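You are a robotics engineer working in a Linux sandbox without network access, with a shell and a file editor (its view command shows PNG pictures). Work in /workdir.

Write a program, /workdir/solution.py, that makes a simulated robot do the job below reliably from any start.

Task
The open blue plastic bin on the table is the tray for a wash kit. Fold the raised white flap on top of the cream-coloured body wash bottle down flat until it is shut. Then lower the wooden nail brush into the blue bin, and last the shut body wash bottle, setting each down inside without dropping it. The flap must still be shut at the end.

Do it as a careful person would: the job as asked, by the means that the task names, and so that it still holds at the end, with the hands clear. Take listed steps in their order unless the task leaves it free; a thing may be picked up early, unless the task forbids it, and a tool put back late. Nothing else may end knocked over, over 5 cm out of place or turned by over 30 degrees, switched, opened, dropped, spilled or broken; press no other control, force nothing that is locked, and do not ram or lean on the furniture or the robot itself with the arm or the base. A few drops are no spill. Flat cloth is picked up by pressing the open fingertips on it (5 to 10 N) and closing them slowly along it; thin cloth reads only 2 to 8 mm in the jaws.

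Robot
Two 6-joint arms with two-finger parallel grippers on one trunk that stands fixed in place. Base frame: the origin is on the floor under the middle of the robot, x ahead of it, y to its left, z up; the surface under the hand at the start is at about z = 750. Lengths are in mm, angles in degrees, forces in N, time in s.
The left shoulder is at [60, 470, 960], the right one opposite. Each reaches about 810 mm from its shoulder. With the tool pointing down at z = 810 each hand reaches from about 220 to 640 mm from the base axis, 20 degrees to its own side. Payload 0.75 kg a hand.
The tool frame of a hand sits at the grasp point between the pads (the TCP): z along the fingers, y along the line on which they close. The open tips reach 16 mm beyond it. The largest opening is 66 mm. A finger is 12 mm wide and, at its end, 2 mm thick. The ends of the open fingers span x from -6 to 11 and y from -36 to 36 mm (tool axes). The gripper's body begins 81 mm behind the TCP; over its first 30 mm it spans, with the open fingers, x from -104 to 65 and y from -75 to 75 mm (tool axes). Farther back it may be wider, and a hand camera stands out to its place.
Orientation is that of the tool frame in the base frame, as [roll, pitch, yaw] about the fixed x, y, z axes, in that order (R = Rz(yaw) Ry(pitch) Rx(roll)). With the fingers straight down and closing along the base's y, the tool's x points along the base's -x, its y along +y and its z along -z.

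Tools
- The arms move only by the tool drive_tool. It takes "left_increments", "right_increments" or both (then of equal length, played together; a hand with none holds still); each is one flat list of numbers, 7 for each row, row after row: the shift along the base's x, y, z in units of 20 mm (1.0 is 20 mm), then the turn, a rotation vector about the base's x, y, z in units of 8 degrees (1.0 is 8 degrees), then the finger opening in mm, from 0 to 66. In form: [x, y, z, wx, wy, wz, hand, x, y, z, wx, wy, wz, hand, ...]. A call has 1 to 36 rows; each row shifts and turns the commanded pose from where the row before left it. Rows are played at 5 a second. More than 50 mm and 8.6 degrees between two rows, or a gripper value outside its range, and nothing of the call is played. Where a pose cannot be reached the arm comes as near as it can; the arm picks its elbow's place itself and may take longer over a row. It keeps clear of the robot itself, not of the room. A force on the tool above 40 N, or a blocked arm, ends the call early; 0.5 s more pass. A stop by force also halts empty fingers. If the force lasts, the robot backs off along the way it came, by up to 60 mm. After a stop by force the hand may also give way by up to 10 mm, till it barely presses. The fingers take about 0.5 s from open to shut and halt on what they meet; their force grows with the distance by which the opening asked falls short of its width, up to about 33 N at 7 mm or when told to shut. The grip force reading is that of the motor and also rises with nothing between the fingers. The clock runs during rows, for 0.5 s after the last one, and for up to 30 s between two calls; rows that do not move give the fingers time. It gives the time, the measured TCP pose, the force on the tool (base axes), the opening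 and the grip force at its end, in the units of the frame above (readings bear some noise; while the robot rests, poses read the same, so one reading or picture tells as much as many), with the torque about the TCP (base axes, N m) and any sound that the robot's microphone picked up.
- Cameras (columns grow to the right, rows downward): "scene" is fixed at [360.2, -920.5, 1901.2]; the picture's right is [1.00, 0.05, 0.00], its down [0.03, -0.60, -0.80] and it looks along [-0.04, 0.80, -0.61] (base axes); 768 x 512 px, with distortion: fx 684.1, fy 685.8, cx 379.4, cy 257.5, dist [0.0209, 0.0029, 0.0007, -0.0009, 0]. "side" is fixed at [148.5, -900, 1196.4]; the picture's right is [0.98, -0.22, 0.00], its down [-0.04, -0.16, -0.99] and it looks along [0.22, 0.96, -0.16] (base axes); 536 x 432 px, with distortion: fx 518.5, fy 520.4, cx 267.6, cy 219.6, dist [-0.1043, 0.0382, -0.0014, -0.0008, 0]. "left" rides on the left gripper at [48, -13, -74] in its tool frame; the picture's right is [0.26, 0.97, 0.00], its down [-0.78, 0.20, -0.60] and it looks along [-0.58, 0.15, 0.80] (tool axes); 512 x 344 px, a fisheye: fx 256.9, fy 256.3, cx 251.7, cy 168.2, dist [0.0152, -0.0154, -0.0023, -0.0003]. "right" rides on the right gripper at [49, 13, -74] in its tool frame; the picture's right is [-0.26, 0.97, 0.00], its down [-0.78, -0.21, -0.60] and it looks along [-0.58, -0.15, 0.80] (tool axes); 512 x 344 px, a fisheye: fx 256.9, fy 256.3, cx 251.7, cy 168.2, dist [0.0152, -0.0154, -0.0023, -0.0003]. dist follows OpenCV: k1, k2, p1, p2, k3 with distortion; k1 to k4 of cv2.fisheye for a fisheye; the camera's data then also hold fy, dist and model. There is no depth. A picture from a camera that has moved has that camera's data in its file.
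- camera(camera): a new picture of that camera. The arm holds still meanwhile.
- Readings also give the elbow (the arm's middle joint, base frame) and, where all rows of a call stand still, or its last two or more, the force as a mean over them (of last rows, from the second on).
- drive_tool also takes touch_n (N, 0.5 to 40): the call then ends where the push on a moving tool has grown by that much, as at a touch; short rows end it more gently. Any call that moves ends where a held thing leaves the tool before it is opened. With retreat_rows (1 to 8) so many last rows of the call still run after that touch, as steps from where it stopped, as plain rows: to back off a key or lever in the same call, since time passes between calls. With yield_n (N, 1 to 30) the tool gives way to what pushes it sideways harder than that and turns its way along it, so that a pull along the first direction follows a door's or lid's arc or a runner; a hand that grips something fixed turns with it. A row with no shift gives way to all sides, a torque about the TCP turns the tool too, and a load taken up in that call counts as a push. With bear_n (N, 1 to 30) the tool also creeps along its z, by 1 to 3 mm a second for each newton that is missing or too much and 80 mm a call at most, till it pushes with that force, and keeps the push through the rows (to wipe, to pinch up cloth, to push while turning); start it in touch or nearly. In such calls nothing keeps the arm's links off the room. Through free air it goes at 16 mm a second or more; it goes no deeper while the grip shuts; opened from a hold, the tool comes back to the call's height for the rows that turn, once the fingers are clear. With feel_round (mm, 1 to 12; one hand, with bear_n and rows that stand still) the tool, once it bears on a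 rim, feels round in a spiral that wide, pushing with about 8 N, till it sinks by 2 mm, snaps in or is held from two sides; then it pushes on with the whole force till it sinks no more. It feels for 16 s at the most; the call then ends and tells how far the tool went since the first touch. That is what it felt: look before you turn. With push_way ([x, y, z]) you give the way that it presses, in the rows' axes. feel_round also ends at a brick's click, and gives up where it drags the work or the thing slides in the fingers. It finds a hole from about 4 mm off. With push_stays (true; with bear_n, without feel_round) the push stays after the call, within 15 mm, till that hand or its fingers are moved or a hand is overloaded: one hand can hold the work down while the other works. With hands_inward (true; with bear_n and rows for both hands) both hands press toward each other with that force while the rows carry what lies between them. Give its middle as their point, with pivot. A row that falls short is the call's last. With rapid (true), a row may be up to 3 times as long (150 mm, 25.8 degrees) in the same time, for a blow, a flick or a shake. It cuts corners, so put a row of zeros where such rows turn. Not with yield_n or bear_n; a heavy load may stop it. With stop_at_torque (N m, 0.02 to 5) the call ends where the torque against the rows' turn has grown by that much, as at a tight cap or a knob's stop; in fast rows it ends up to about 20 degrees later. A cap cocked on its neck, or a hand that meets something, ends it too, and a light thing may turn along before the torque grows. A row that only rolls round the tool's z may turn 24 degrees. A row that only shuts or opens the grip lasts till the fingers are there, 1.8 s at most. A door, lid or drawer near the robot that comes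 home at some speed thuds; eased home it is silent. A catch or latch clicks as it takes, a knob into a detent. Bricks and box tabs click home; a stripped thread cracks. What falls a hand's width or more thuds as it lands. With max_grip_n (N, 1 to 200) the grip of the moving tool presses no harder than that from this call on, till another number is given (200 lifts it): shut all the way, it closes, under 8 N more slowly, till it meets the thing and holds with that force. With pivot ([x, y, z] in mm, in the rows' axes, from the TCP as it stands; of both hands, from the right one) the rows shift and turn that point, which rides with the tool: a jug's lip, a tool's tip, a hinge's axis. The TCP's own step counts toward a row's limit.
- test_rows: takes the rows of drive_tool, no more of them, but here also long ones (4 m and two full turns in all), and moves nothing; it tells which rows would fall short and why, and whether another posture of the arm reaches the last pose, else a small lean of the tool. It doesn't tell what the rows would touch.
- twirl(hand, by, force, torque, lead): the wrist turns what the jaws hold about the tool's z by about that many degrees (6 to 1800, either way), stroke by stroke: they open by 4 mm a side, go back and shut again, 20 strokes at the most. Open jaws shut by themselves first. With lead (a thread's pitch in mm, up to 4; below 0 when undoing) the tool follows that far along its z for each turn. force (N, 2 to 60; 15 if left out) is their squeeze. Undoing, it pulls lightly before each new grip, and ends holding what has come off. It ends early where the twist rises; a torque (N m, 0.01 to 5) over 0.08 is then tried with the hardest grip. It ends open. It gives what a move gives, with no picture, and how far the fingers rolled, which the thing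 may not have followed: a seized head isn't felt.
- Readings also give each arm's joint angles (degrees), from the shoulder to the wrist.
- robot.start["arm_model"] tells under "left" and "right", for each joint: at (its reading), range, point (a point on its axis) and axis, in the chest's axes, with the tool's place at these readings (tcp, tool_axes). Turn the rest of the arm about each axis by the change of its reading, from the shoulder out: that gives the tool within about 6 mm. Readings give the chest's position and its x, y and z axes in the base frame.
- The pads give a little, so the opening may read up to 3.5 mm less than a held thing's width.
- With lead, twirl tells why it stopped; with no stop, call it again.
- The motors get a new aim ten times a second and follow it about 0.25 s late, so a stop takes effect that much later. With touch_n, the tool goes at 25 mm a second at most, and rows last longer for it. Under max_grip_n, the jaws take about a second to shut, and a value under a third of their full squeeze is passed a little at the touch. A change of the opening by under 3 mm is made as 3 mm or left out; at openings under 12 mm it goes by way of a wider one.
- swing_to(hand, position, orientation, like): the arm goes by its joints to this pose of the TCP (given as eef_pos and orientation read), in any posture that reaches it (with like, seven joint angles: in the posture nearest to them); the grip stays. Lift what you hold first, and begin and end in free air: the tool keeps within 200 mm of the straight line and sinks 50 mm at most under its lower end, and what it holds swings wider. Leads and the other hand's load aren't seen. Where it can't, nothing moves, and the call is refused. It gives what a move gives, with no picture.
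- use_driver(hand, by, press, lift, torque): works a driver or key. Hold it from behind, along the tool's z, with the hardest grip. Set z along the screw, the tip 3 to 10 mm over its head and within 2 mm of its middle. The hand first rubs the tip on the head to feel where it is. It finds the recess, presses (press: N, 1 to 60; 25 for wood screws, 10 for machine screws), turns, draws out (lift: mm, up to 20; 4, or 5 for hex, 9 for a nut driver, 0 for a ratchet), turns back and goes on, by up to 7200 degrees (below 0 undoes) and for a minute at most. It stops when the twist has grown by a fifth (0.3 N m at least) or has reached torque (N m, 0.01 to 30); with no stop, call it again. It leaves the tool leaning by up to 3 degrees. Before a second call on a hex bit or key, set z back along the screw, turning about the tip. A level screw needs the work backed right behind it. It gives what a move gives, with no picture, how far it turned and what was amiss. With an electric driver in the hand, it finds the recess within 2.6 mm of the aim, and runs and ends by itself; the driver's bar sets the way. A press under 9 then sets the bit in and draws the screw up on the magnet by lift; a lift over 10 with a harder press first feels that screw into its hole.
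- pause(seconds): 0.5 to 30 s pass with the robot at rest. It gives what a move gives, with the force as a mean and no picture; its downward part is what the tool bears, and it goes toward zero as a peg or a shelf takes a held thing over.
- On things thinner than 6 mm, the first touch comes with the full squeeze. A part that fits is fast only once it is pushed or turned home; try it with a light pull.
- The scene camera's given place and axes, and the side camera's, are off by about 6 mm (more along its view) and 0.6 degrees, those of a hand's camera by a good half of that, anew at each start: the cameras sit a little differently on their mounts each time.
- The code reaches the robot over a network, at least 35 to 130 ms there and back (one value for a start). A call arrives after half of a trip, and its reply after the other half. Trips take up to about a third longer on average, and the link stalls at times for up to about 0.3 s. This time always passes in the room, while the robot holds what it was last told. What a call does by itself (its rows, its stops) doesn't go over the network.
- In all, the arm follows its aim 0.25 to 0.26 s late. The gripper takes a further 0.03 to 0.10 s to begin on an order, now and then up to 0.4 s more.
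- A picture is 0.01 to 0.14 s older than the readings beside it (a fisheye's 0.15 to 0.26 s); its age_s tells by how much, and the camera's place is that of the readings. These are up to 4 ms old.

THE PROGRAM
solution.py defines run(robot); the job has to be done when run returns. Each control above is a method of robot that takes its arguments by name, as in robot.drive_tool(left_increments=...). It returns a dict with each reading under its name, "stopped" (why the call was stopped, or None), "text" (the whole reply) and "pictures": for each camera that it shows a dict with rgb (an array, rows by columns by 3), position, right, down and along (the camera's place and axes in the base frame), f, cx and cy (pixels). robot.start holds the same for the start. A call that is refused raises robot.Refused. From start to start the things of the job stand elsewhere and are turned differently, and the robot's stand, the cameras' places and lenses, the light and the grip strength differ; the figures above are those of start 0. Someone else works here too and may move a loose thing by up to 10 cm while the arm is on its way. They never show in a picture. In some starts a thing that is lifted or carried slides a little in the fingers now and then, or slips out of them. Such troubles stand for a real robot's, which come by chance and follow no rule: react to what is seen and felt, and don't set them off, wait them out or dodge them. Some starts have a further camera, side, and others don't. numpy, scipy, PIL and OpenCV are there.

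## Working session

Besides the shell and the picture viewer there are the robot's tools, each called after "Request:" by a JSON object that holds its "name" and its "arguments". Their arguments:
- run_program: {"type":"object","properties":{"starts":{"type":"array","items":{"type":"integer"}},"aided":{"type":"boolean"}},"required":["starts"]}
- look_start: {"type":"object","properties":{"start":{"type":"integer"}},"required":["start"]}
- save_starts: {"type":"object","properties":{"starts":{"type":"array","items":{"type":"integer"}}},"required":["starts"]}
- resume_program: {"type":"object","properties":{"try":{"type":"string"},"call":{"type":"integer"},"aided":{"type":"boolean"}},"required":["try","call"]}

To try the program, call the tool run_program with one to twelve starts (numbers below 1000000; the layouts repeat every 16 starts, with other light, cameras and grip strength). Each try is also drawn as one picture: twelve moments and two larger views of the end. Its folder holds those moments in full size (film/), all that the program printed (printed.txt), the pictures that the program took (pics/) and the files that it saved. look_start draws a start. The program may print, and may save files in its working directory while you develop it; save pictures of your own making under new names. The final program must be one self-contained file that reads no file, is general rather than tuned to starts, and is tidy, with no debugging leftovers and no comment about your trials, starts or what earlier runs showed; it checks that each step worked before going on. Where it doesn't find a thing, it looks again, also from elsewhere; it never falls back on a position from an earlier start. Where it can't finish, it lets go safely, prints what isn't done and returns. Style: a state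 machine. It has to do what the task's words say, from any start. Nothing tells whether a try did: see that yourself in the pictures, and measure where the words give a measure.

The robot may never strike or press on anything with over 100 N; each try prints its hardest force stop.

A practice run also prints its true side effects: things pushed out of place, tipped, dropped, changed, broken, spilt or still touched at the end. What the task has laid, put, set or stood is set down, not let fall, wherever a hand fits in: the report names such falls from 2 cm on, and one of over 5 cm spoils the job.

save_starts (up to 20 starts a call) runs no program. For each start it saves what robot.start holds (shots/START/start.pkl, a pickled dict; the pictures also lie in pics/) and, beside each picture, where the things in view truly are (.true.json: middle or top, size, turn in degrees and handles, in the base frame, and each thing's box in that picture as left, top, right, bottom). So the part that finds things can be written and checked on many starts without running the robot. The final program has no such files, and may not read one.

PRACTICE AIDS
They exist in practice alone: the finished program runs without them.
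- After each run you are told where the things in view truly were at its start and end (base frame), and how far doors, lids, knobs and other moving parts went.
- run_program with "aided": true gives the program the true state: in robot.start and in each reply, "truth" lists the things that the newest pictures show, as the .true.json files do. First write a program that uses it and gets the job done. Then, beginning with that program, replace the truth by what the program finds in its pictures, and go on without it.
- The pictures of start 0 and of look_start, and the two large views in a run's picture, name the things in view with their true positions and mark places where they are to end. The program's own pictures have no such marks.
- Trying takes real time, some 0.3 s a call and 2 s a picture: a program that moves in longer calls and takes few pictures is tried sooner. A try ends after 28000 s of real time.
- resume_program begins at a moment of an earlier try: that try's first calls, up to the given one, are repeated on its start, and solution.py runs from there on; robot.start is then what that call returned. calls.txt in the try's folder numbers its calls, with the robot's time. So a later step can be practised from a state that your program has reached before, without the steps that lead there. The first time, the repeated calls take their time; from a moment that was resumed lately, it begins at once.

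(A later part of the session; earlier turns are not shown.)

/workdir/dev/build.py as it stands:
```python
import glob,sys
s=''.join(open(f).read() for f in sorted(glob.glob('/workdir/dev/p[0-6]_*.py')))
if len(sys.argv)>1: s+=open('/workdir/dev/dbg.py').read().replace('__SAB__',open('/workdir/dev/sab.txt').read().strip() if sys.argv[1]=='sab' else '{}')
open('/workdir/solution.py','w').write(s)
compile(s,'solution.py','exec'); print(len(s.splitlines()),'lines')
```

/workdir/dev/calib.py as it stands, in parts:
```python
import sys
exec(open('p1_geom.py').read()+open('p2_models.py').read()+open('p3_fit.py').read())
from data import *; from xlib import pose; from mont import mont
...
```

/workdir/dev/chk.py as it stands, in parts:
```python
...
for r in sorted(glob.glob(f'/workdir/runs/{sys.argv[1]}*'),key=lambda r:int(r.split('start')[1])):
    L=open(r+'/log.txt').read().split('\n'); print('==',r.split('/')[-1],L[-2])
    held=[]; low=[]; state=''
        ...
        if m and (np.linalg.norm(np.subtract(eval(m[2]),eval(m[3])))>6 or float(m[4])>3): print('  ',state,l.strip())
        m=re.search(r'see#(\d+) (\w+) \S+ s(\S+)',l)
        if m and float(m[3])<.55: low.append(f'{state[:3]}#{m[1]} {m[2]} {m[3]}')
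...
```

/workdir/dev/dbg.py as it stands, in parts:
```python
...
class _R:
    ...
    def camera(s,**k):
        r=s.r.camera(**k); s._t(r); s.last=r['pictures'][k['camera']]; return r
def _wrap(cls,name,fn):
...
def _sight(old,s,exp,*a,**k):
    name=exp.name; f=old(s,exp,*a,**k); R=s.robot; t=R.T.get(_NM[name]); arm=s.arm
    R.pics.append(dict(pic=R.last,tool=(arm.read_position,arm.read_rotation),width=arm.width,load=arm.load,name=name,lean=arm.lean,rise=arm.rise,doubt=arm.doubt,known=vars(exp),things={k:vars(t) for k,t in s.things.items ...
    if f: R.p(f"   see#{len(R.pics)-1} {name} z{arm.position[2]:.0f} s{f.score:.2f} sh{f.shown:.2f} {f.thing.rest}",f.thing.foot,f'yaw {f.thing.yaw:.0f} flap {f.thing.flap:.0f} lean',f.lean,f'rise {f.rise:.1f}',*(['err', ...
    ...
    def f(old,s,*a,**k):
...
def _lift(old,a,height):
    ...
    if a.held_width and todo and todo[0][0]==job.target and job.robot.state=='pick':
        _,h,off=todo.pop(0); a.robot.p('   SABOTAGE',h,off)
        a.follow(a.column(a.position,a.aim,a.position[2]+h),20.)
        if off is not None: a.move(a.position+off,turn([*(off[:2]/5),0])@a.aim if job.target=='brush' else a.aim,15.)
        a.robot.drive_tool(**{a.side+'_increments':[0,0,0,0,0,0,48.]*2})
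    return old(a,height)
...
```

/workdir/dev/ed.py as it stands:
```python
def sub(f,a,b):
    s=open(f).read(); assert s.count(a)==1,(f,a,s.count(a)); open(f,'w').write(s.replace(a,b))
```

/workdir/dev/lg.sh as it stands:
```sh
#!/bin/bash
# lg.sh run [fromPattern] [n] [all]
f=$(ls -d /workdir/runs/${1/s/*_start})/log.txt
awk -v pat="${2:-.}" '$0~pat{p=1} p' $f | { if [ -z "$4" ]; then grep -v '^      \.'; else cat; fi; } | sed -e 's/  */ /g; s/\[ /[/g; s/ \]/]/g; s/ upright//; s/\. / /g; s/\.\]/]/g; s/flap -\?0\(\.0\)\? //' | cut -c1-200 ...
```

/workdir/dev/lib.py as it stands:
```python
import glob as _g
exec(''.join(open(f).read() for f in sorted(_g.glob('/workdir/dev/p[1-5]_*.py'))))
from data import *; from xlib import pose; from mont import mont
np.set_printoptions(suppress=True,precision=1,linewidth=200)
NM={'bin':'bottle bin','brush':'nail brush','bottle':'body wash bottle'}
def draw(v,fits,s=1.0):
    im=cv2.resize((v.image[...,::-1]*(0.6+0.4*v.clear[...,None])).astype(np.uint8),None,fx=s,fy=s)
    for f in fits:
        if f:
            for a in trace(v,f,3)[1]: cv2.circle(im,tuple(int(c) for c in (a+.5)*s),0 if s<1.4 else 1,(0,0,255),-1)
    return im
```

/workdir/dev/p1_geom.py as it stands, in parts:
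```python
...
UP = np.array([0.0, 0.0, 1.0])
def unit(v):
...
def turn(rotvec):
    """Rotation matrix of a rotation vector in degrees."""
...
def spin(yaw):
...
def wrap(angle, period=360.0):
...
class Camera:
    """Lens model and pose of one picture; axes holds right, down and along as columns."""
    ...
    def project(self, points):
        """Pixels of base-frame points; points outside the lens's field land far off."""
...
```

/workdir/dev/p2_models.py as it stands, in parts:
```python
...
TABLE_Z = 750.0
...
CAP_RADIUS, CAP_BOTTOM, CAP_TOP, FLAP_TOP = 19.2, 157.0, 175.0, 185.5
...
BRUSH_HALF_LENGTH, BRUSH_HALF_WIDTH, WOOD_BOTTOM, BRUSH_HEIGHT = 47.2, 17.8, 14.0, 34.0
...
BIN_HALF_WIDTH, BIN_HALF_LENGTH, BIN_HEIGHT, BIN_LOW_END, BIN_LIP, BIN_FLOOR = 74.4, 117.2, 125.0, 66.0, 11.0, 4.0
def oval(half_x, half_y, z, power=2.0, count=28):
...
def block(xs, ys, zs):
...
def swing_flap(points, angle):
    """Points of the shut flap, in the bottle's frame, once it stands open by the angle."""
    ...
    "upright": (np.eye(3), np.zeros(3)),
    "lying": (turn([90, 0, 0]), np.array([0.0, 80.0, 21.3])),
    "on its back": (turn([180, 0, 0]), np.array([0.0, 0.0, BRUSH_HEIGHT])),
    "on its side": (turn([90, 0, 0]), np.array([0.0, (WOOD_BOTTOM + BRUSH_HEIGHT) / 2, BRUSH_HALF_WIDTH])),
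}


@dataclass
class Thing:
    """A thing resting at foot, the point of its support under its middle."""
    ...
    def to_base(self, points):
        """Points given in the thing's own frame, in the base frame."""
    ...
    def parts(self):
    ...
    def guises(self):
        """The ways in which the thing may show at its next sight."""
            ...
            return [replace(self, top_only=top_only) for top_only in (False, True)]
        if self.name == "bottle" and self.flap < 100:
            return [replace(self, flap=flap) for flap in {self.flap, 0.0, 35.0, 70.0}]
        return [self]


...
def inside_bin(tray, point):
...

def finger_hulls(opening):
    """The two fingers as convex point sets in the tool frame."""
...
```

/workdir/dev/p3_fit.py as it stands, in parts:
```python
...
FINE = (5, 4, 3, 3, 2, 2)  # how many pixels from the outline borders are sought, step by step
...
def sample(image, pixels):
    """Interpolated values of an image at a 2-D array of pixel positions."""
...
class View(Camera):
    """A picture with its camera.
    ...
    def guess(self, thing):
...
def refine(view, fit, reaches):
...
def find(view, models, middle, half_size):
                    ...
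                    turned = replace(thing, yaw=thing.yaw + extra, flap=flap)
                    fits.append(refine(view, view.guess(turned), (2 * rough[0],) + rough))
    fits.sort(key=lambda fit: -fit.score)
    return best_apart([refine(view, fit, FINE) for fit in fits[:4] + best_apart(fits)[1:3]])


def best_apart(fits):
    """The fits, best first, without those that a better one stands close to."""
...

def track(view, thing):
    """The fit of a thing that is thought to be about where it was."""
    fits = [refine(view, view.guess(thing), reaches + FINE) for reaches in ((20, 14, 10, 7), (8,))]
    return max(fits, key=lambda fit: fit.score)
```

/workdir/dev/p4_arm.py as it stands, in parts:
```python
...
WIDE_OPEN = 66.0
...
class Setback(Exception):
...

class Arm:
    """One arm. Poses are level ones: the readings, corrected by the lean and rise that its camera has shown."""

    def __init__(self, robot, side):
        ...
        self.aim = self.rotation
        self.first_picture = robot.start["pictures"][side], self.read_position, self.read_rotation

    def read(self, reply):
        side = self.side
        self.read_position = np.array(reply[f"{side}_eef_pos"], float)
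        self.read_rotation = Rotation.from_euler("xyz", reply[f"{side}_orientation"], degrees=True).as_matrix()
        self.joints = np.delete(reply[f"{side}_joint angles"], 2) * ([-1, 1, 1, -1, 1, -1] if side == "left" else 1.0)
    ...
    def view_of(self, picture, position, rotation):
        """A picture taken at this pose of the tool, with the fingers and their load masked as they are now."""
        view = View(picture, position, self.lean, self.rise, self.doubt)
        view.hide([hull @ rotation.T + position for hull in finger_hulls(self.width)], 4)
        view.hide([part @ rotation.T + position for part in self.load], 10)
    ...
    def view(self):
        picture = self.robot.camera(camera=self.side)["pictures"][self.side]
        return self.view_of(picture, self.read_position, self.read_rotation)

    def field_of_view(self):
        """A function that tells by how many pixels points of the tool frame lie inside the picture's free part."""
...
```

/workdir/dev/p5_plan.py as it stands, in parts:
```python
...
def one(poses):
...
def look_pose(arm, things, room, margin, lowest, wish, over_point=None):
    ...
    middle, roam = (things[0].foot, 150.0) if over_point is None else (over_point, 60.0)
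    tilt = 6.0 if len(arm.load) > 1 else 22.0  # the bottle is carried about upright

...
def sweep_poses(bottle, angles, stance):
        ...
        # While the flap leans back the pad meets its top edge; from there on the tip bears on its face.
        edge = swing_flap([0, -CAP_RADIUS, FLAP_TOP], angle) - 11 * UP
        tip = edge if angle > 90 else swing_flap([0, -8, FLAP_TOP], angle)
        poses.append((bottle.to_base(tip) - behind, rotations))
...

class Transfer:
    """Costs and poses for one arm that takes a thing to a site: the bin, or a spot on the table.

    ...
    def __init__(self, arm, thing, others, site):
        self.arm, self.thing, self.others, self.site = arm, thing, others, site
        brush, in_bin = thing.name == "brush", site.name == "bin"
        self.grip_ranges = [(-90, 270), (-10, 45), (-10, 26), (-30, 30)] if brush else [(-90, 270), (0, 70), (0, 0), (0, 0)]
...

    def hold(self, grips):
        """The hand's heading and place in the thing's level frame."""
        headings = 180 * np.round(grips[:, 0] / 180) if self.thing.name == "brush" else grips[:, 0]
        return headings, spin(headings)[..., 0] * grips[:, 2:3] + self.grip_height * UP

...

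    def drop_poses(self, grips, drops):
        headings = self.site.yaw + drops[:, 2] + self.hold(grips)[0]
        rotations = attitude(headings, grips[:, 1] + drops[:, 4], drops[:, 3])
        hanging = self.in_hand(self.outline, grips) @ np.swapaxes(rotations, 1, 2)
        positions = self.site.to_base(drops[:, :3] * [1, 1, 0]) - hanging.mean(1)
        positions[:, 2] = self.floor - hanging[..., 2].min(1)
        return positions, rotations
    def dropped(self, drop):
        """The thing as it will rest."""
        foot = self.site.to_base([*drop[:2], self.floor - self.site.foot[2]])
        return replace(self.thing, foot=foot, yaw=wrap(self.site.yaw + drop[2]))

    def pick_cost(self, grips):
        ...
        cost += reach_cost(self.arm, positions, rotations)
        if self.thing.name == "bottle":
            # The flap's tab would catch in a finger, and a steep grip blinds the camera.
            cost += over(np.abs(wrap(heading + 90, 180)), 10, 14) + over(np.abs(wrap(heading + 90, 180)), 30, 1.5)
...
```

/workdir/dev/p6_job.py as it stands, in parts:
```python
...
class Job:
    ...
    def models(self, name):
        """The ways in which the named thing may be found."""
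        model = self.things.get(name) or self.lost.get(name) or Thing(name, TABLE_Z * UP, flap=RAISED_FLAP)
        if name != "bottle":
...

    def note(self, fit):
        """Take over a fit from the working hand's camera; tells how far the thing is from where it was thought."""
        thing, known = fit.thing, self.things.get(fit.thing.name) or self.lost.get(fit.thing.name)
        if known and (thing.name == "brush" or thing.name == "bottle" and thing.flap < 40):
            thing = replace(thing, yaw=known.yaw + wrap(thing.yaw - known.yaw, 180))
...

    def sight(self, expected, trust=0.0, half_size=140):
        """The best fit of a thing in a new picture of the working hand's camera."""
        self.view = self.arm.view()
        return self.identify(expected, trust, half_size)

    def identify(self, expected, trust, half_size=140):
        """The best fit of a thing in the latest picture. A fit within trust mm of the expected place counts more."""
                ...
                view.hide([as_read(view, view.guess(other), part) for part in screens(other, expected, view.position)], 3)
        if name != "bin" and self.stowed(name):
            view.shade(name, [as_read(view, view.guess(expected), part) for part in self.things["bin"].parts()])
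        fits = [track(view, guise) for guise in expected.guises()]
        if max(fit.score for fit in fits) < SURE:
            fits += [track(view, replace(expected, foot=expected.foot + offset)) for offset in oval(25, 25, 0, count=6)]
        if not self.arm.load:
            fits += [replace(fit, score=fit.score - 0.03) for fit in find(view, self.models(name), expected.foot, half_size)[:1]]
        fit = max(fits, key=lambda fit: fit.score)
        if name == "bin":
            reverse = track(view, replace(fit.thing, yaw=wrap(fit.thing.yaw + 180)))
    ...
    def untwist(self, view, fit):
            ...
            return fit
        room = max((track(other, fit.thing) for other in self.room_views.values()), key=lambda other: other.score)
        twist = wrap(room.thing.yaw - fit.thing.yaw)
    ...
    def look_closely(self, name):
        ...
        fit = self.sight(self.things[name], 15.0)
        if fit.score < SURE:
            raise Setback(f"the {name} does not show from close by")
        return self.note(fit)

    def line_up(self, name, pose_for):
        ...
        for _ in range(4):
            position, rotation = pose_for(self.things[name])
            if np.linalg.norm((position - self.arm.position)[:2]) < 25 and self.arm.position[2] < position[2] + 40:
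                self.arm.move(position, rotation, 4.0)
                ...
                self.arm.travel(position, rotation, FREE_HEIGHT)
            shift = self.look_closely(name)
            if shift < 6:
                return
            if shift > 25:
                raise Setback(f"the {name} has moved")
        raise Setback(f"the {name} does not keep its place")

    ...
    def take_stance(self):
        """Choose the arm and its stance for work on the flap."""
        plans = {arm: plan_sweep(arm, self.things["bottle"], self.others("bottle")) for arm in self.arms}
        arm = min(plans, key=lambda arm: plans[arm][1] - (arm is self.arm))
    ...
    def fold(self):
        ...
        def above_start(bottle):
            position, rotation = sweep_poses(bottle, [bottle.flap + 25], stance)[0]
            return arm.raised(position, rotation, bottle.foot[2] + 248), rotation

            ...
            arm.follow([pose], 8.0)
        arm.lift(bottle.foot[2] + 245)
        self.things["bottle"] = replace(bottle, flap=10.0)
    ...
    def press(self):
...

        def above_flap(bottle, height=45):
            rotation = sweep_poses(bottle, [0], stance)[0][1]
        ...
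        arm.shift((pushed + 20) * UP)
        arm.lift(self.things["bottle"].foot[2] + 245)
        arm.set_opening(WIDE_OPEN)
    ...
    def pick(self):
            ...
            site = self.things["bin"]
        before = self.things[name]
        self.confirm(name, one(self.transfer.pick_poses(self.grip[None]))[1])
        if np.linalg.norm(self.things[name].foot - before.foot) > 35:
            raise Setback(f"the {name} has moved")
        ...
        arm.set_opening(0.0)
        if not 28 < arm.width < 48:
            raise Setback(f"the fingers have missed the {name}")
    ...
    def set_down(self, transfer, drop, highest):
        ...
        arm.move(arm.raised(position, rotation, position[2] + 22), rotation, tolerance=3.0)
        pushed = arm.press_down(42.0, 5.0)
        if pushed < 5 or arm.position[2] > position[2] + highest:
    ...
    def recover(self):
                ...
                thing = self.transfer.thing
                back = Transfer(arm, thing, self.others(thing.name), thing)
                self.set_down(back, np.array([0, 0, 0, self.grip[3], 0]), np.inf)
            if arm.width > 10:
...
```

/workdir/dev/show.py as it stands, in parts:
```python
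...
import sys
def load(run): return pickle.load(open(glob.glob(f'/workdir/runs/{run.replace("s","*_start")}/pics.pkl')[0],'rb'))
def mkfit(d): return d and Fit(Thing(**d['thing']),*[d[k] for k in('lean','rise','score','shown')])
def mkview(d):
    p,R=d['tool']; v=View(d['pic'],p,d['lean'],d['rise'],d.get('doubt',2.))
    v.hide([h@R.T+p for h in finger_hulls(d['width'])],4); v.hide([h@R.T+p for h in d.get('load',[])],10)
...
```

View /workdir/pics/m.png

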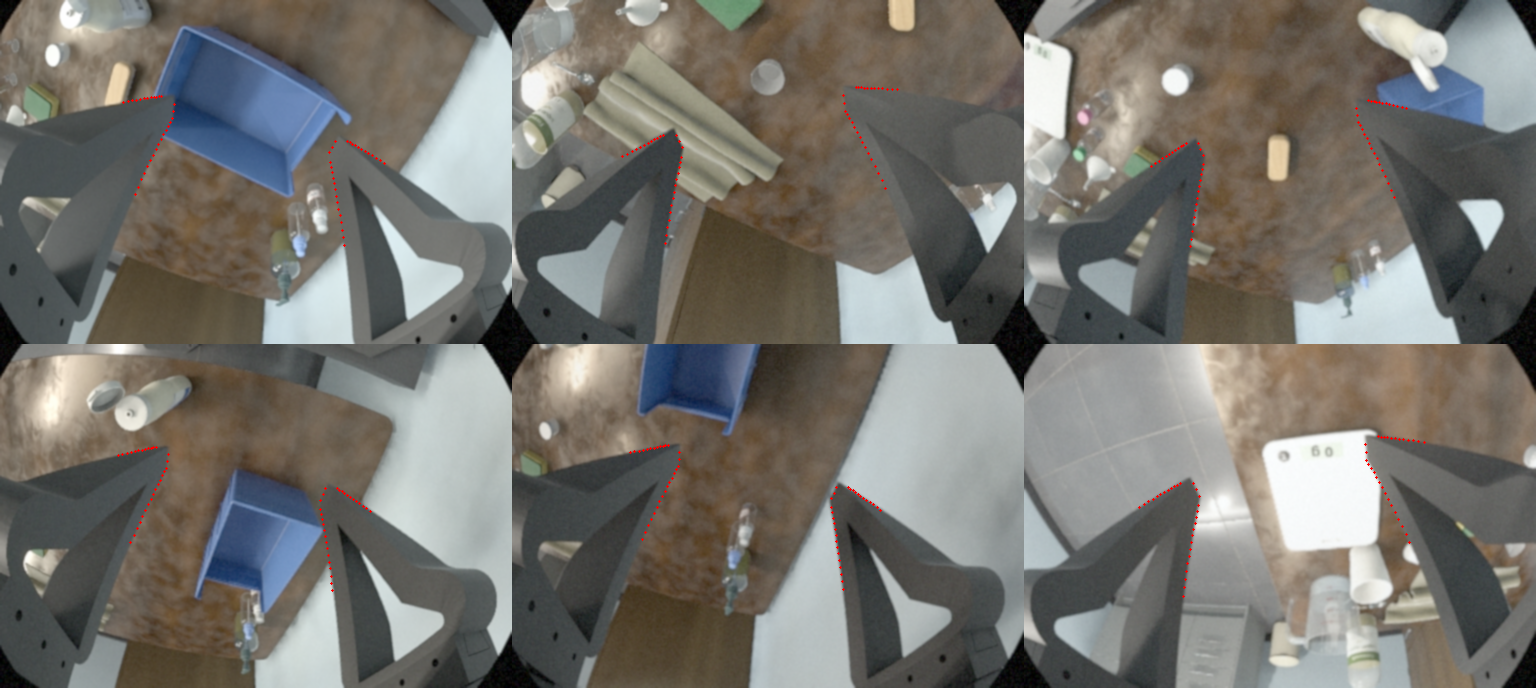

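```bash
cd /workdir/dev; python3 - <<'E'
from ed import sub
sub('p2_models.py','''def finger_hulls(opening):''','''# Edges of the wide open fingers as the left hand's camera sees them, in the tool frame; mirrored for the right one.
FINGER_EDGES = np.array([[[-0.4, -33, 12], [-3.7, -33, -25]], [[-1.9, 33, 12], [-9.8, 33, -25]],
                         [[6, -33, 14.9], [0, -33, 14.5]], [[6, 33, 16.3], [0, 33, 16.2]],
                         [[9, -37.5, 13], [19, -39.3, -17]], [[9, 36.4, 13], [19, 33.9, -17]]])


def finger_hulls(opening):''')
sub('p4_arm.py','''class Arm:
''','''class Mount:
    """Finds how far a hand's camera sits from its given place, from where the open fingers show in its pictures."""
    OFFSETS = block(np.arange(-11, 11.1), np.arange(-8, 8.1), np.arange(-15, 15.1))

    def __init__(self, side, picture, position, rotation):
        edges, counts = FINGER_EDGES * [1, 1 if side == "left" else -1, 1], (14, 14, 4, 4, 10, 10)
        points = np.vstack([np.linspace(*edge, count) for edge, count in zip(edges, counts)]) @ rotation.T + position
        along = np.repeat(unit(edges[:, 1] - edges[:, 0]), counts, 0) @ rotation.T
        camera = Camera(picture)
        self.pixels = camera.project(points - (self.OFFSETS @ rotation.T)[:, None])
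        self.normals = unit(camera.project(points + along) - camera.project(points))[:, ::-1] * [1, -1]
        self.evidence, self.offset = [], np.zeros(3)

    def add(self, picture):
        logs = np.log(cv2.GaussianBlur(np.asarray(picture["rgb"], np.float32), (0, 0), 1.3) + 20)
        slopes = sum(sample(cv2.Sobel(logs, -1, 1 - k, k) / 8, self.pixels) * self.normals[:, k, None] for k in (0, 1))
        strength = np.linalg.norm(slopes, axis=-1)
        self.evidence.append((strength / (strength + 0.07)).mean(1))
        mean = np.mean(self.evidence, 0)
        self.offset = np.average(self.OFFSETS, 0, np.exp(60 * (mean - mean.max())))


class Arm:
''')
sub('p4_arm.py','''self.read_position, self.read_rotation

    def read(''','''self.read_position, self.read_rotation
        self.mount = Mount(side, *self.first_picture)
        if self.width > WIDE_OPEN - 1:
            self.mount.add(self.first_picture[0])

    def read(''')
sub('p4_arm.py','''        view = View(picture, position, self.lean, self.rise, self.doubt)
''','''        picture = {**picture, "position": picture["position"] + rotation @ self.mount.offset}
        view = View(picture, position, self.lean, self.rise, self.doubt)
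''')
sub('p4_arm.py','''["pictures"][self.side]
        return self.view_of''','''["pictures"][self.side]
        if self.width > WIDE_OPEN - 1 and len(self.mount.evidence) < 6:
            self.mount.add(picture)
        return self.view_of''')
sub('dbg.py','R.pics.append(dict(pic=R.last,','R.pics.append(dict(pic=R.last,mount=arm.mount.offset,')
sub('show.py',"v=View(d['pic'],p,","v=View({**d['pic'],'position':d['pic']['position']+R@d.get('mount',np.zeros(3))},p,")
E
cat > t10.py <<'E'
from show import *
import re,time
for r in sorted(glob.glob('/workdir/runs/01[123]_*')):
    P=pickle.load(open(r+'/pics.pkl','rb')); L=open(r+'/log.txt').read()
    k=[int(x) for x in re.findall(r'see#(\d+)',L[L.index('FOLD'):L.index('PRESS')])][-2]; d=P[k]; side=d['side']
    s=pickle.load(open(f"/workdir/shots/{r.split('start')[1]}/start.pkl",'rb')); t0=time.time()
    M=Mount(side,s['pictures'][side],*pose(s,side)); M.add(s['pictures'][side]); o1=M.offset; dt=time.time()-t0
    for e in [e for e in P if e['side']==side and e['width']>65][:5]: M.add(e['pic'])
    d['mount']=M.offset; d['rise']=0.; v=mkview(d); f=track(v,mkfit(d['fit']).thing); v.rise=f.rise; f=track(v,f.thing)
    pr=L[L.index('PRESS'):]; z=[float(m[1].split()[2]) for l in pr.split('\n')[:40] if (m:=re.search(r' at \[(.*?)\].*w 0\.|at \[(.*?)\].*w -?0\.',l)) and m[1]]
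    fold=L[L.index('FOLD'):L.index('PRESS')]; tilt=max([0]+[int(x) for x in re.findall(r'moved body.*tilt (\d+)',fold)])
    print(r[-11:],side[0],o1,M.offset,f"rise old {d['fit']['rise']:.1f} new {f.rise:.1f} score {d['fit']['score']-.17:.2f}->{f.score:.2f} true~{951.5-min(z) if z else 0:.1f} tilt {tilt} {dt:.1f}s")
E
OMP_NUM_THREADS=1 python3 t10.py
```

```text
/011_start0 l [ 2.8  2.4 -2.3] [ 2.9  2.9 -2.5] rise old 2.1 new -0.3 score 0.82->0.82 true~2.0 tilt 0 0.2s
011_start12 r [ 4.6  1.6 -3.8] [ 4.9  2.  -4.9] rise old 3.4 new -1.5 score 0.82->0.82 true~-1.0 tilt 0 0.1s
/011_start2 r [ 1.8  0.6 -0.9] [ 1.9  0.6 -0.9] rise old -0.0 new -0.8 score 0.79->0.79 true~0.1 tilt 0 0.2s
/011_start9 r [-1.3 -0.   0.9] [-1.6 -0.3  2. ] rise old -7.0 new -5.4 score 0.80->0.80 true~-5.7 tilt 0 0.2s
012_start17 l [ 5.1 -3.  -6.6] [ 5.1 -3.  -7.1] rise old 0.0 new -7.0 score 0.83->0.82 true~-5.3 tilt 0 0.1s
012_start19 l [ 2.8  1.6 -2.6] [ 2.6  1.4 -2.3] rise old 1.2 new -0.9 score 0.82->0.82 true~3.2 tilt 0 0.1s
012_start20 l [-1. -1.  3.] [-0.9 -1.   2.7] rise old -2.6 new 0.0 score 0.77->0.77 true~1.2 tilt 0 0.1s
012_start21 l [-4.3  3.   1.3] [-4.3  3.   1.1] rise old -1.1 new 0.1 score 0.70->0.70 true~1.2 tilt 0 0.1s
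012_start22 l [-3.2 -3.4  4.7] [-3.  -3.   4.5] rise old -4.7 new -0.4 score 0.72->0.72 true~4.0 tilt 0 0.1s
012_start23 l [-1.5  2.6 -0.2] [-1.7  2.9  0.2] rise old -1.5 new -1.3 score 0.74->0.74 true~-0.9 tilt 0 0.1s
012_start24 l [-2.  -1.   5.6] [-2.  -1.   5.5] rise old -4.4 new 1.2 score 0.67->0.67 true~1.2 tilt 0 0.1s
012_start26 l [ 4.8  0.1 -5.6] [ 4.7  0.3 -5.1] rise old 3.4 new -1.4 score 0.77->0.77 true~-0.9 tilt 0 0.1s
012_start27 l [ 4.8 -2.  -3.7] [ 4.9 -2.  -4.1] rise old 1.7 new -2.3 score 0.72->0.72 true~-2.2 tilt 0 0.1s
012_start29 l [-1.   3.  -1.7] [-1.1  3.  -1.9] rise old 2.0 new 0.1 score 0.73->0.73 true~2.4 tilt 0 0.1s
012_start30 l [ 1.9 -2.  -2.6] [ 1.8 -2.  -2.6] rise old 1.7 new -0.7 score 0.70->0.70 true~-0.2 tilt 0 0.1s
012_start31 l [ 5.4  1.  -4.2] [ 5.4  1.  -4.1] rise old 3.4 new -0.7 score 0.78->0.78 true~0.0 tilt 0 0.1s
013_start38 l [-2.  -0.4  2.6] [-2.  -0.1  2.6] rise old -3.7 new -1.2 score 0.74->0.74 true~-0.1 tilt 0 0.2s
013_start39 l [ 6.2 -1.1 -8.9] [ 6.1 -1.  -8.9] rise old 7.7 new -1.0 score 0.63->0.63 true~0.0 tilt 11 0.1s
013_start42 l [-4.  -1.8  2.8] [-3.9 -1.9  2.4] rise old -3.7 new -1.3 score 0.74->0.74 true~-0.6 tilt 0 0.2s
013_start43 l [-0.2 -3.  -3. ] [-0.2 -3.  -3. ] rise old 0.8 new -2.0 score 0.80->0.80 true~-1.6 tilt 0 0.1s
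```

```bash
cd /workdir/dev; ./lg.sh 013s42 SABOT 9 | cut -c1-150; ./lg.sh 013s43 SABOT 12| cut -c1-150; ./lg.sh 013s38 'PICK brush' 50 | grep -v "transfer\|plan" | cut -c1-130;  grep -h -A3 SABOT ../runs/013_start43/log.txt | sed -e 's/  */ /g' | cut -c1-330
```

```text
 SABOTAGE 200 [-40 -40 0]
 ** SETBACK Slipped('the thing has slipped out of the fingers')
RECOVER brush call 53 t 94
SEARCH brush call 54 t 96
 see#11 brush z1023 s0.83 sh1.00 [470.6 96.2 750] yaw 94 lean [0.4 -1.2 1.8] rise -2.2 err [-2.4 5.2] 0.9
PICK brush call 56 t 97
 transfer left bin [357.1 421.2 750] -45 [-66.8 3.5 23 -1.1] [2.8 -32.1 0.2 0.1 3.6] cost [1.3] [1.2]
 see#12 brush z1008 s1.04 sh1.00 [471.2 92.9 750] yaw 94 lean [0.6 -0.9 1.8] rise -3.3 err [-1.8 1.9] 1.2
 see#13 brush z847 s1.06 sh1.00 [472.4 90.4 750] yaw 94 lean [0.9 -1.2 1.8] rise -5.1 err [-0.6 -0.6] 1.3
 SABOTAGE 150 [80 -30 0]
 ** SETBACK Slipped('the thing has slipped out of the fingers')
RECOVER bottle call 93 t 181
SEARCH bottle call 94 t 182
 see#21 bottle z1034 s0.59 sh1.00 [356.4 34.4 750] yaw -42 flap 2 lean [1.1 2 1.7] rise 4.6 err [1.4 -0.6] 1.0
PICK bottle call 97 t 188
 transfer left bin [413 365.5 750] 131 [-79.7 0 0 0] [-5.1 42.4 217.7 0 0] cost [0.1] [0.1]
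 see#22 bottle z1009 s0.88 sh1.00 [356.9 30.1 750] yaw -42 flap 2 lean [0.9 1.8 1.7] rise 3.4 err [1.9 -4.9] 1.3
 see#23 bottle z986 s0.93 sh1.00 [356.9 29.8 750] yaw -42 lean [0.7 1.7 1.7] rise 2.8 err [1.9 -5.2] 1.2
 see#24 bottle z920 s0.81 sh0.99 [356.6 29.5 750] yaw -43 lean [1.1 1.8 1.7] rise 2.5 err [1.6 -5.5] 0.3
PLACE bottle call 107 t 209
 see#25 bin z1115 s0.75 sh0.73 [417.4 370.8 750] yaw 131 lean [-0.5 2.5 1.7] rise -0.1 err [-0.6 4.8] 0.5
PICK brush call 38 t 63
 see#8 brush z1010 s0.99 sh1.00 [388.9 59.4 750] yaw 136 lean [0.3 3.7 3.7] rise -3.6 err [-3.1 -6.6] 0.4
 see#9 brush z847 s0.88 sh1.00 [386.3 58.8 750] yaw 135 lean [-0 3.7 3.7] rise -3.4 err [-5.7 -7.2] -1.1
 !! moved nail brush [392.0, 66.0, 767.0] -> [369.0, 115.0, 767.0] yaw -44.0 -45.0 tilt 0
 see#10 brush z781 s0.32 sh0.66 [391.1 85.9 750] yaw 133 lean [0.7 3.8 3.7] rise 2.1 err [22.1 -29.1] -2.4
 ** SETBACK Setback('the brush does not show from close by')
RECOVER brush call 48 t 80
PICK brush call 49 t 85
 see#11 brush z1018 s0.88 sh0.79 [365.8 111.1 750] yaw 134 lean [0.3 3.6 3.7] rise -3.4 err [-2.2 -4.9] 0.2
 see#12 brush z1018 s1.02 sh1.00 [367.4 110 750] yaw 134 lean [-0.1 3.5 3.7] rise -2.5 err [-0.6 -6] 0.1
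 ** SETBACK Setback('the brush has moved')
RECOVER brush call 53 t 90
PICK brush call 53 t 90
 see#13 brush z1013 s1.04 sh1.00 [365.1 110.1 750] yaw 134 lean [0.2 3.7 3.7] rise -3.0 err [-2.9 -5.9] 0.1
 see#14 brush z848 s0.87 sh1.00 [362.3 108.7 750] yaw 133 lean [0.1 3.8 3.7] rise -4.0 err [-5.7 -7.3] -1.4
 see#15 brush z782 s0.82 sh0.80 [362.4 108.4 750] yaw 132 lean [-0.3 3.4 3.7] rise -3.4 err [-5.6 -7.6] -1.6
 !! moved nail brush [368.0, 116.0, 767.0] -> [366.0, 114.0, 767.0] yaw -46.0 -46.0 tilt 0
 SABOTAGE 60 None
 ** SETBACK Slipped('the thing has slipped out of the fingers')
RECOVER brush call 66 t 110
SEARCH brush call 67 t 111
 see#16 brush z1017 s0.87 sh1.00 [372.8 108.4 750] yaw 131 lean [0.5 3.4 3.7] rise -1.5 err [-1.2 -4.6] -0.4
PICK brush call 69 t 113
 see#17 brush z1015 s1.04 sh1.00 [372.6 107.1 750] yaw 131 lean [0.2 3.6 3.7] rise -1.5 err [-1.4 -5.9] -0.2
 see#18 brush z845 s0.86 sh1.00 [368.6 105.7 750] yaw 129 lean [0 3.7 3.7] rise -3.6 err [-5.4 -7.3] -1.8
 see#19 brush z782 s0.88 sh0.79 [368.5 105.7 750] yaw 129 lean [0 3.5 3.7] rise -4.0 err [-5.5 -7.3] -1.9
PLACE brush call 79 t 130
 see#20 bin z1025 s0.75 sh0.37 [327.4 397.3 750] yaw -55 lean [-1.1 3.4 3.7] rise -5.4 err [0.4 -2.7] -1.4
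SET_DOWN brush call 81 t 133
INSPECT None call 96 t 156
 see#21 bin z1031 s0.72 sh0.83 [324.5 410.1 750] yaw -54 lean [-2.5 1.3 3.7] rise -1.3 err [-2.5 10.1] 0.2
 see#22 brush z1036 s0.86 sh1.00 [304.4 377.1 754] yaw 128 lean [-4 1.3 3.7] rise -3.1 err [1.4 2.1] 0.9
PICK bottle call 98 t 159
 see#23 bottle z1012 s0.88 sh1.00 [238.5 212.5 750] yaw 140 flap 1 lean [1 3.6 3.7] rise -2.8 err [3.5 -4.5] 1.4
 see#24 bottle z986 s0.69 sh1.00 [239.1 214 750] yaw 140 flap 4 lean [1.1 3.2 3.7] rise -2.3 err [4.1 -3] 1.2
 see#25 bottle z920 s0.58 sh1.00 [236.7 211.3 750] yaw 140 lean [0.8 3.4 3.7] rise -1.4 err [1.7 -5.7] 0.8
 SABOTAGE 100 [90 -50 0]
 ** SETBACK Slipped('the thing has slipped out of the fingers')
RECOVER bottle call 112 t 188
SEARCH bottle call 113 t 189
 see#26 bottle z1020 s0.70 sh0.92 [320.7 159.5 750] yaw 137 flap 1 lean [0.6 3.9 3.7] rise -1.5 err [-4.3 -6.5] -1.0
PICK bottle call 115 t 192
 see#27 bottle z1015 s0.94 sh1.00 [322 156 750] yaw 137 lean [0.4 3.6 3.7] rise -1.8 err [-3 -10] -1.1
 SABOTAGE 150 [ 80. -30. 0.]
 .90 t174 l n13 d[ -1.7 -2.5 150.4] at [ 276. 57.2 1063.2] F [-10. 20. -14.] w 38.6 flap -0.0 held [ -1. 1.8 -79.2] tilt 1 z 895.0 ax [0.6 0. ] rerr 0.9 s552
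 .91 t178 l n16 d[ 80.5 -23.6 -5. ] at [ 355.8 32.4 1057.3] F [-17. 24. -15.] w 38.6 flap -0.0 held [ -0.8 2.6 -79.3] tilt 0 z 890.0 ax [ 0.6 -0.6] rerr 0.3 s602
 .92 t179 l n2 d[0. 0. 0.] at [ 356.4 31.6 1056.9] F [ 7. -11. 8.] w 48.5 flap -0.0 held [ -1.4 3.4 -218.9] tilt 0 z 750.0 ax [0. 0.] rerr 0.2 s602 heard: thud
```

```bash
cd /workdir/dev; python3 - <<'E'
from ed import sub
# models
sub('p2_models.py','''    "lying": (turn([90, 0, 0]), np.array([0.0, 80.0, 21.3])),
''','''    "lying": (np.roll(np.eye(3), 1, 0), np.array([-63.0, 0.0, 21.3])),
''')
sub('p2_models.py','''BRUSH_HALF_WIDTH])),
}
''','''BRUSH_HALF_WIDTH])),
}
FALLEN_RESTS = {"bottle": ["lying"], "brush": ["on its back", "on its side"], "bin": []}
''')
sub('p2_models.py','''        if self.name == "bottle" and self.flap < 100:
            return [replace(self, flap=flap) for flap in {self.flap, 0.0, 35.0, 70.0}]
''','''        if self.name == "bottle" and self.rest == "upright" and self.flap < 100:
            return [replace(self, flap=flap) for flap in {self.flap, 0.0, 35.0, 70.0, 100.0}]
''')
sub('p3_fit.py','''                    fits.append(refine(view, view.guess(turned), (2 * rough[0],) + rough))
''','''                    fits.append(refine(view, view.guess(turned), (2 * rough[0],) + rough))
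        elif thing.rest == "lying":
            turned = replace(thing, foot=thing.to_base([0, 0, 100]) * [1, 1, 0] + thing.foot * UP, yaw=thing.yaw + 180)
            fits.append(refine(view, view.guess(turned), (2 * rough[0],) + rough))
''')
# sweep
sub('p5_plan.py','''angle) - 11 * UP
        tip = edge if angle > 90 else swing_flap([0, -8, FLAP_TOP], angle)''','''angle) - 8 * UP
        tip = edge if angle > 90 else swing_flap([0, -11.5, FLAP_TOP], angle)''')
# transfer
s=open('p5_plan.py').read()
a=s.index('        brush, in_bin = thing.name'); b=s.index('    def hold(self, grips)')
s=s[:a]+'''        in_bin = site.name == "bin"
        self.standing = thing.name == "bottle" and thing.rest == "upright"
        self.grip_height, self.widths, grip_ranges, lean_ranges = GRIPS[thing.name, thing.rest]
        self.grip_ranges = [(-90, 270)] + grip_ranges
        self.drop_ranges = ([(-30, 30), (-75, 75), (-90, 270)] if in_bin else [(0, 0)] * 3) + lean_ranges
        points = np.vstack(replace(thing, foot=np.zeros(3), yaw=0.0).parts())
        low, high = points.min(0), points.max(0)
        self.outline = edge_points((low[0], high[0]), (low[1], high[1]), (0, min(high[2], 120.0)), 48.0)
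        self.middle = (low + high) * [0.5, 0.5, 0]
        tops = [prism[5] for other in others for prism in prisms(other)] + [TABLE_Z + BIN_HEIGHT]
        self.height = max(tops) + self.grip_height + (32 if self.standing else 45)
        self.floor = site.foot[2] + (BIN_FLOOR if in_bin else 0.0)
        self.around_pick, self.around_site = Room(others, [thing]), Room(others, [thing, site], in_bin)
        if in_bin and thing.rest == "lying":
            # There is no lane for it beside the brush, so it is laid on top.
            self.floor += BRUSH_HEIGHT
            self.around_site = Room([site], [thing], in_bin)

'''+s[b:]
s=s.replace('''        headings = 180 * np.round(grips[:, 0] / 180) if self.thing.name == "brush" else grips[:, 0]
''','''        headings = grips[:, 0] if self.standing else 180 * np.round(grips[:, 0] / 180)
''')
s=s.replace('''        foot = self.site.to_base([*drop[:2], self.floor - self.site.foot[2]])
        return replace(self.thing, foot=foot, yaw=wrap(self.site.yaw + drop[2]))
''','''        yaw = wrap(self.site.yaw + drop[2])
        return replace(self.thing, foot=self.targets(drop[None])[0] - spin(yaw) @ self.middle, yaw=yaw)
''')
s=s.replace('''        positions = self.site.to_base(drops[:, :3] * [1, 1, 0]) - hanging.mean(1)
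''','''        positions = self.targets(drops) - hanging.mean(1)
''')
s=s.replace('''    def drop_poses(self, grips, drops):
''','''    def targets(self, drops):
        """The points of the site's floor under the middle of the thing."""
        return (drops[:, :3] * [1, 1, 0]) @ spin(self.site.yaw).T + [*self.site.foot[:2], self.floor]

    def drop_poses(self, grips, drops):
''')
assert s.count('        if self.thing.name == "bottle":\n')==2
s=s.replace('        if self.thing.name == "bottle":\n','        if self.standing:\n')
s=s.replace('''class Transfer:
''','''# For each thing and rest: the height of the grip, the widths that the fingers may read, the ranges of the grip's
# pitch, offset and roll, and the ranges of the drop's roll and added pitch.
BRUSH_RANGES = [(-10, 45), (-10, 26), (-30, 30)], [(-35, 35), (-15, 15)]
GRIPS = {
    ("brush", "upright"): (31.0, (28, 44), *BRUSH_RANGES),
    ("brush", "on its back"): (24.0, (24, 44), *BRUSH_RANGES),
    ("brush", "on its side"): (29.0, (16, 44), *BRUSH_RANGES),
    ("bottle", "upright"): (CAP_BOTTOM + 12.5, (30, 48), [(0, 70), (0, 0), (0, 0)], [(0, 0), (0, 0)]),
    ("bottle", "lying"): (28.0, (54, 65), [(-10, 30), (0, 0), (0, 0)], [(-8, 8), (-8, 8)]),
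}


class Transfer:
''')
s=s.replace("    tilt = 6.0 if len(arm.load) > 1 else 22.0  # the bottle is carried about upright","    tilt = 6.0 if len(arm.load) > 1 else 22.0  # the bottle is carried about level")
open('p5_plan.py','w').write(s)
# job
s=open('p6_job.py').read()
a=s.index('        model = self.things.get(name) or'); b=s.index('    def note(self, fit)')
s=s[:a]+'''        model = self.things.get(name) or self.lost.get(name) or Thing(name, TABLE_Z * UP, flap=RAISED_FLAP * (name == "bottle"))
        models = [model]
        if name in self.lost and name not in self.things:
            models = [replace(model, rest=rest) for rest in ["upright"] + FALLEN_RESTS[name]]
        if name == "bottle" and not self.latched and model.flap < 100:
            return models + [replace(model, rest="upright", flap=RAISED_FLAP)]
        return [guise for model in models for guise in model.guises()] if name == "brush" else models

'''+s[b:]
def r(a,b):
    global s
    assert s.count(a)==1,a; s=s.replace(a,b)
r('''        if known and (thing.name == "brush" or thing.name == "bottle" and thing.flap < 40):''',
  '''        if known and (thing.name == "brush" or thing.name == "bottle" and thing.rest == "upright" and thing.flap < 40):''')
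r('''        if name != "bin" and self.stowed(name):''','''        if name != "bin" and "bin" in self.things and inside_bin(self.things["bin"], expected.foot):''')
r('''        fits = [track(view, guise) for guise in expected.guises()]
        if max(fit.score for fit in fits) < SURE:
            fits += [track(view, replace(expected, foot=expected.foot + offset)) for offset in oval(25, 25, 0, count=6)]
        if not self.arm.load:
            fits += [replace(fit, score=fit.score - 0.03) for fit in find(view, self.models(name), expected.foot, half_size)[:1]]
        fit = max(fits, key=lambda fit: fit.score)
''','''        fit = best_of(track(view, guise) for guise in expected.guises())
        rivals = [] if self.arm.load else find(view, self.models(name), expected.foot, 140)[:1]
        if fit.score < SURE:
            rivals += [track(view, replace(expected, foot=expected.foot + offset)) for offset in oval(25, 25, 0, count=6)]
        if rivals and best_of(rivals).score > fit.score + 0.03:
            fit = best_of(rivals + [track(view, guise) for guise in best_of(rivals).thing.guises()])
''')
r('def sight(self, expected, trust=0.0, half_size=140):','def sight(self, expected, trust):')
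r('self.identify(expected, trust, half_size)','self.identify(expected, trust)')
r('def identify(self, expected, trust, half_size=140):','def identify(self, expected, trust):')
r('''max((track(other, fit.thing) for other in self.room_views.values()), key=lambda other: other.score)''','''best_of(track(other, fit.thing) for other in self.room_views.values())''')
r('''        if fit.score < SURE:
            raise Setback(f"the {name} does not show from close by")''','''        if fit.score < SURE:
            self.forget(name)
            raise Setback(f"the {name} does not show from close by")''')
r('''            position, rotation = pose_for(self.things[name])
''','''            before = self.things[name]
            position, rotation = pose_for(before)
''')
r('''            shift = self.look_closely(name)
            if shift < 6:
                return
            if shift > 25:
                raise Setback(f"the {name} has moved")
''','''            shift = self.look_closely(name)
            if shift > 25 or abs(self.things[name].flap - before.flap) > 25:
                raise Setback(f"the {name} is not as it was")
            if shift < 6:
                return
''')
r('bottle.foot[2] + 248)','bottle.foot[2] + 250)')
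r('arm.lift(bottle.foot[2] + 245)','arm.lift(bottle.foot[2] + 250)')
r('arm.lift(self.things["bottle"].foot[2] + 245)','arm.lift(self.things["bottle"].foot[2] + 250)')
r('def above_flap(bottle, height=45)','def above_flap(bottle, height=48)')
r('        if not 28 < arm.width < 48:','        if not transfer.widths[0] < arm.width < transfer.widths[1]:')
r('''        plans = {arm: plan_sweep(''','''        if self.things["bottle"].rest != "upright":
            raise Setback("the bottle has fallen over with its flap open")
        plans = {arm: plan_sweep(''')
r('''back = Transfer(arm, thing, self.others(thing.name), thing)
                self.set_down(back, np.array([0, 0, 0, self.grip[3], 0]), np.inf)''','''back = Transfer(arm, thing, self.others(thing.name), thing)
                self.set_down(back, np.array([*back.middle[:2], 0, self.grip[3], 0]), np.inf)''')
r('arm.press_down(42.0, 5.0)','arm.press_down(50.0, 5.0)')
open('p6_job.py','w').write(s)
sub('p3_fit.py','''def best_apart(fits):''','''def best_of(fits):
    return max(fits, key=lambda fit: fit.score)


def best_apart(fits):''')
sub('p3_fit.py','''    fits = [refine(view, view.guess(thing), reaches + FINE) for reaches in ((20, 14, 10, 7), (8,))]
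    return max(fits, key=lambda fit: fit.score)''','''    return best_of(refine(view, view.guess(thing), reaches + FINE) for reaches in ((20, 14, 10, 7), (8,)))''')
sub('dbg.py',"_,h,off=todo.pop(0)","_,h,off,rv=todo.pop(0)")
sub('dbg.py',"turn([*(off[:2]/5),0])@a.aim if job.target=='brush' else a.aim,15.)","a.aim@turn(rv),15.)")
sub('dbg.py',"[0,0,0,0,0,0,48.]*2","[0,0,0,0,0,0,60.]*3")
E
cat > sab.txt <<'E'
{(300,105):[('brush',130,np.array([-40.,-40,0]),[75,0,0]),('bottle',90,np.array([100.,-40,0]),[0,-28,0])],(271,132):[('brush',200,np.array([-60.,60,0]),[-60,0,0]),('bottle',90,np.array([140.,-60,0]),[0,28,0])],(273,68):[('brush',200,np.array([-120.,-40,0]),[-85,0,0]),('bottle',110,np.array([90.,0,0]),[0,-28,0])],(235,217):[('brush',220,np.array([0.,40,0]),[85,0,0]),('bottle',100,np.array([120.,-100,0]),[25,0,0])]}
E
python3 build.py sab; cat t3.py; OMP_NUM_THREADS=1 python3 t5.py 0 | cut -c1-150
```

```text
1679 lines
from lib import *
import time,sys
class Rb: pass
def layout(i):
    s=pickle.load(open(f'/workdir/shots/{i}/start.pkl','rb')); T={}
    for cam in('scene','side'):
        T.update({t['name']:t for t in json.load(open(f'/workdir/shots/{i}/pics/000_{cam}.true.json'))['things']})
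    r=Rb(); r.start=s
    return {h:Arm(r,h) for h in SHOULDERS},{n:Thing(n,np.array([*T[m]['centre'][:2],750.]),T[m]['yaw']) for n,m in NM.items()}
def gap(tr,g,d):
    P,R=tr.drop_poses(g[None],d[None]); cl=np.concatenate([posed(np.vstack([FINGER_POINTS,BODY_POINTS[tr.arm.side]]),P,R),posed(tr.in_hand(tr.outline,g[None]),P,R)],1)
    return 'gap %.0f d %.0f/%.0f'%(tr.around_site.clearance(cl)[0],tr.arm.solve(*tr.pick_poses(g[None]))[1][0],tr.arm.solve(P,R)[1][0])
if __name__=='__main__':
  np.set_printoptions(precision=0)
  for i in map(int,sys.argv[1:]):
    arms,th=layout(i)
    print(i,'sweep',[(h,*[np.round(x,1) for x in plan_sweep(a,th['bottle'],[th['bin']])]) for h,a in arms.items()])
    for name in('brush','bottle'):
        others=[t for n,t in th.items() if n!=name]; res=None
        for h,a in arms.items():
            if a.distance(th['bin'].foot)>800: continue
            tr=Transfer(a,th[name],others,th['bin']); t0=time.time(); g,d,c=tr.plan(); t1=time.time()-t0
            if c>UNFIT and name=='brush':
                v,c2=minimise(lambda v:tr.drop_cost(v[:,:4],v[:,4:])+(v[:,1]/30)**2+(v[:,2]/24)**2,tr.grip_ranges+tr.drop_ranges); g,d=v[:4],v[4:]; print('   ideal',h,'%.1f'%c2,g,d,gap(tr,g,d))
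                if c2<UNFIT: res=res or tr.dropped(d)
            else:
                print('  ',name,h,'cost %.1f'%c,g,d,gap(tr,g,d),'t %.1f'%t1); res=res or tr.dropped(d)
        th[name]=res
0 spots [array([440., 180., 750.]), array([500., 200., 750.])]
  look bin [-81.  72. 273.] [ 4. 10.  2.] 0.1
  look brush [-83.  10. 267.] [-1. -0.  0.] 0.1
  look bottle [-40.  14. 271.] [1. 0. 4.] 0.1
  held brush cost 3 [ 12.  20. 249.] [29. 20. 18.] corners [[17. 16. 12.  0.]]
  held bottle cost 0 [ 11.  -5. 164.] [ -1.  -1. -20.] corners [[ 14.  18.  30. -56.]]
```

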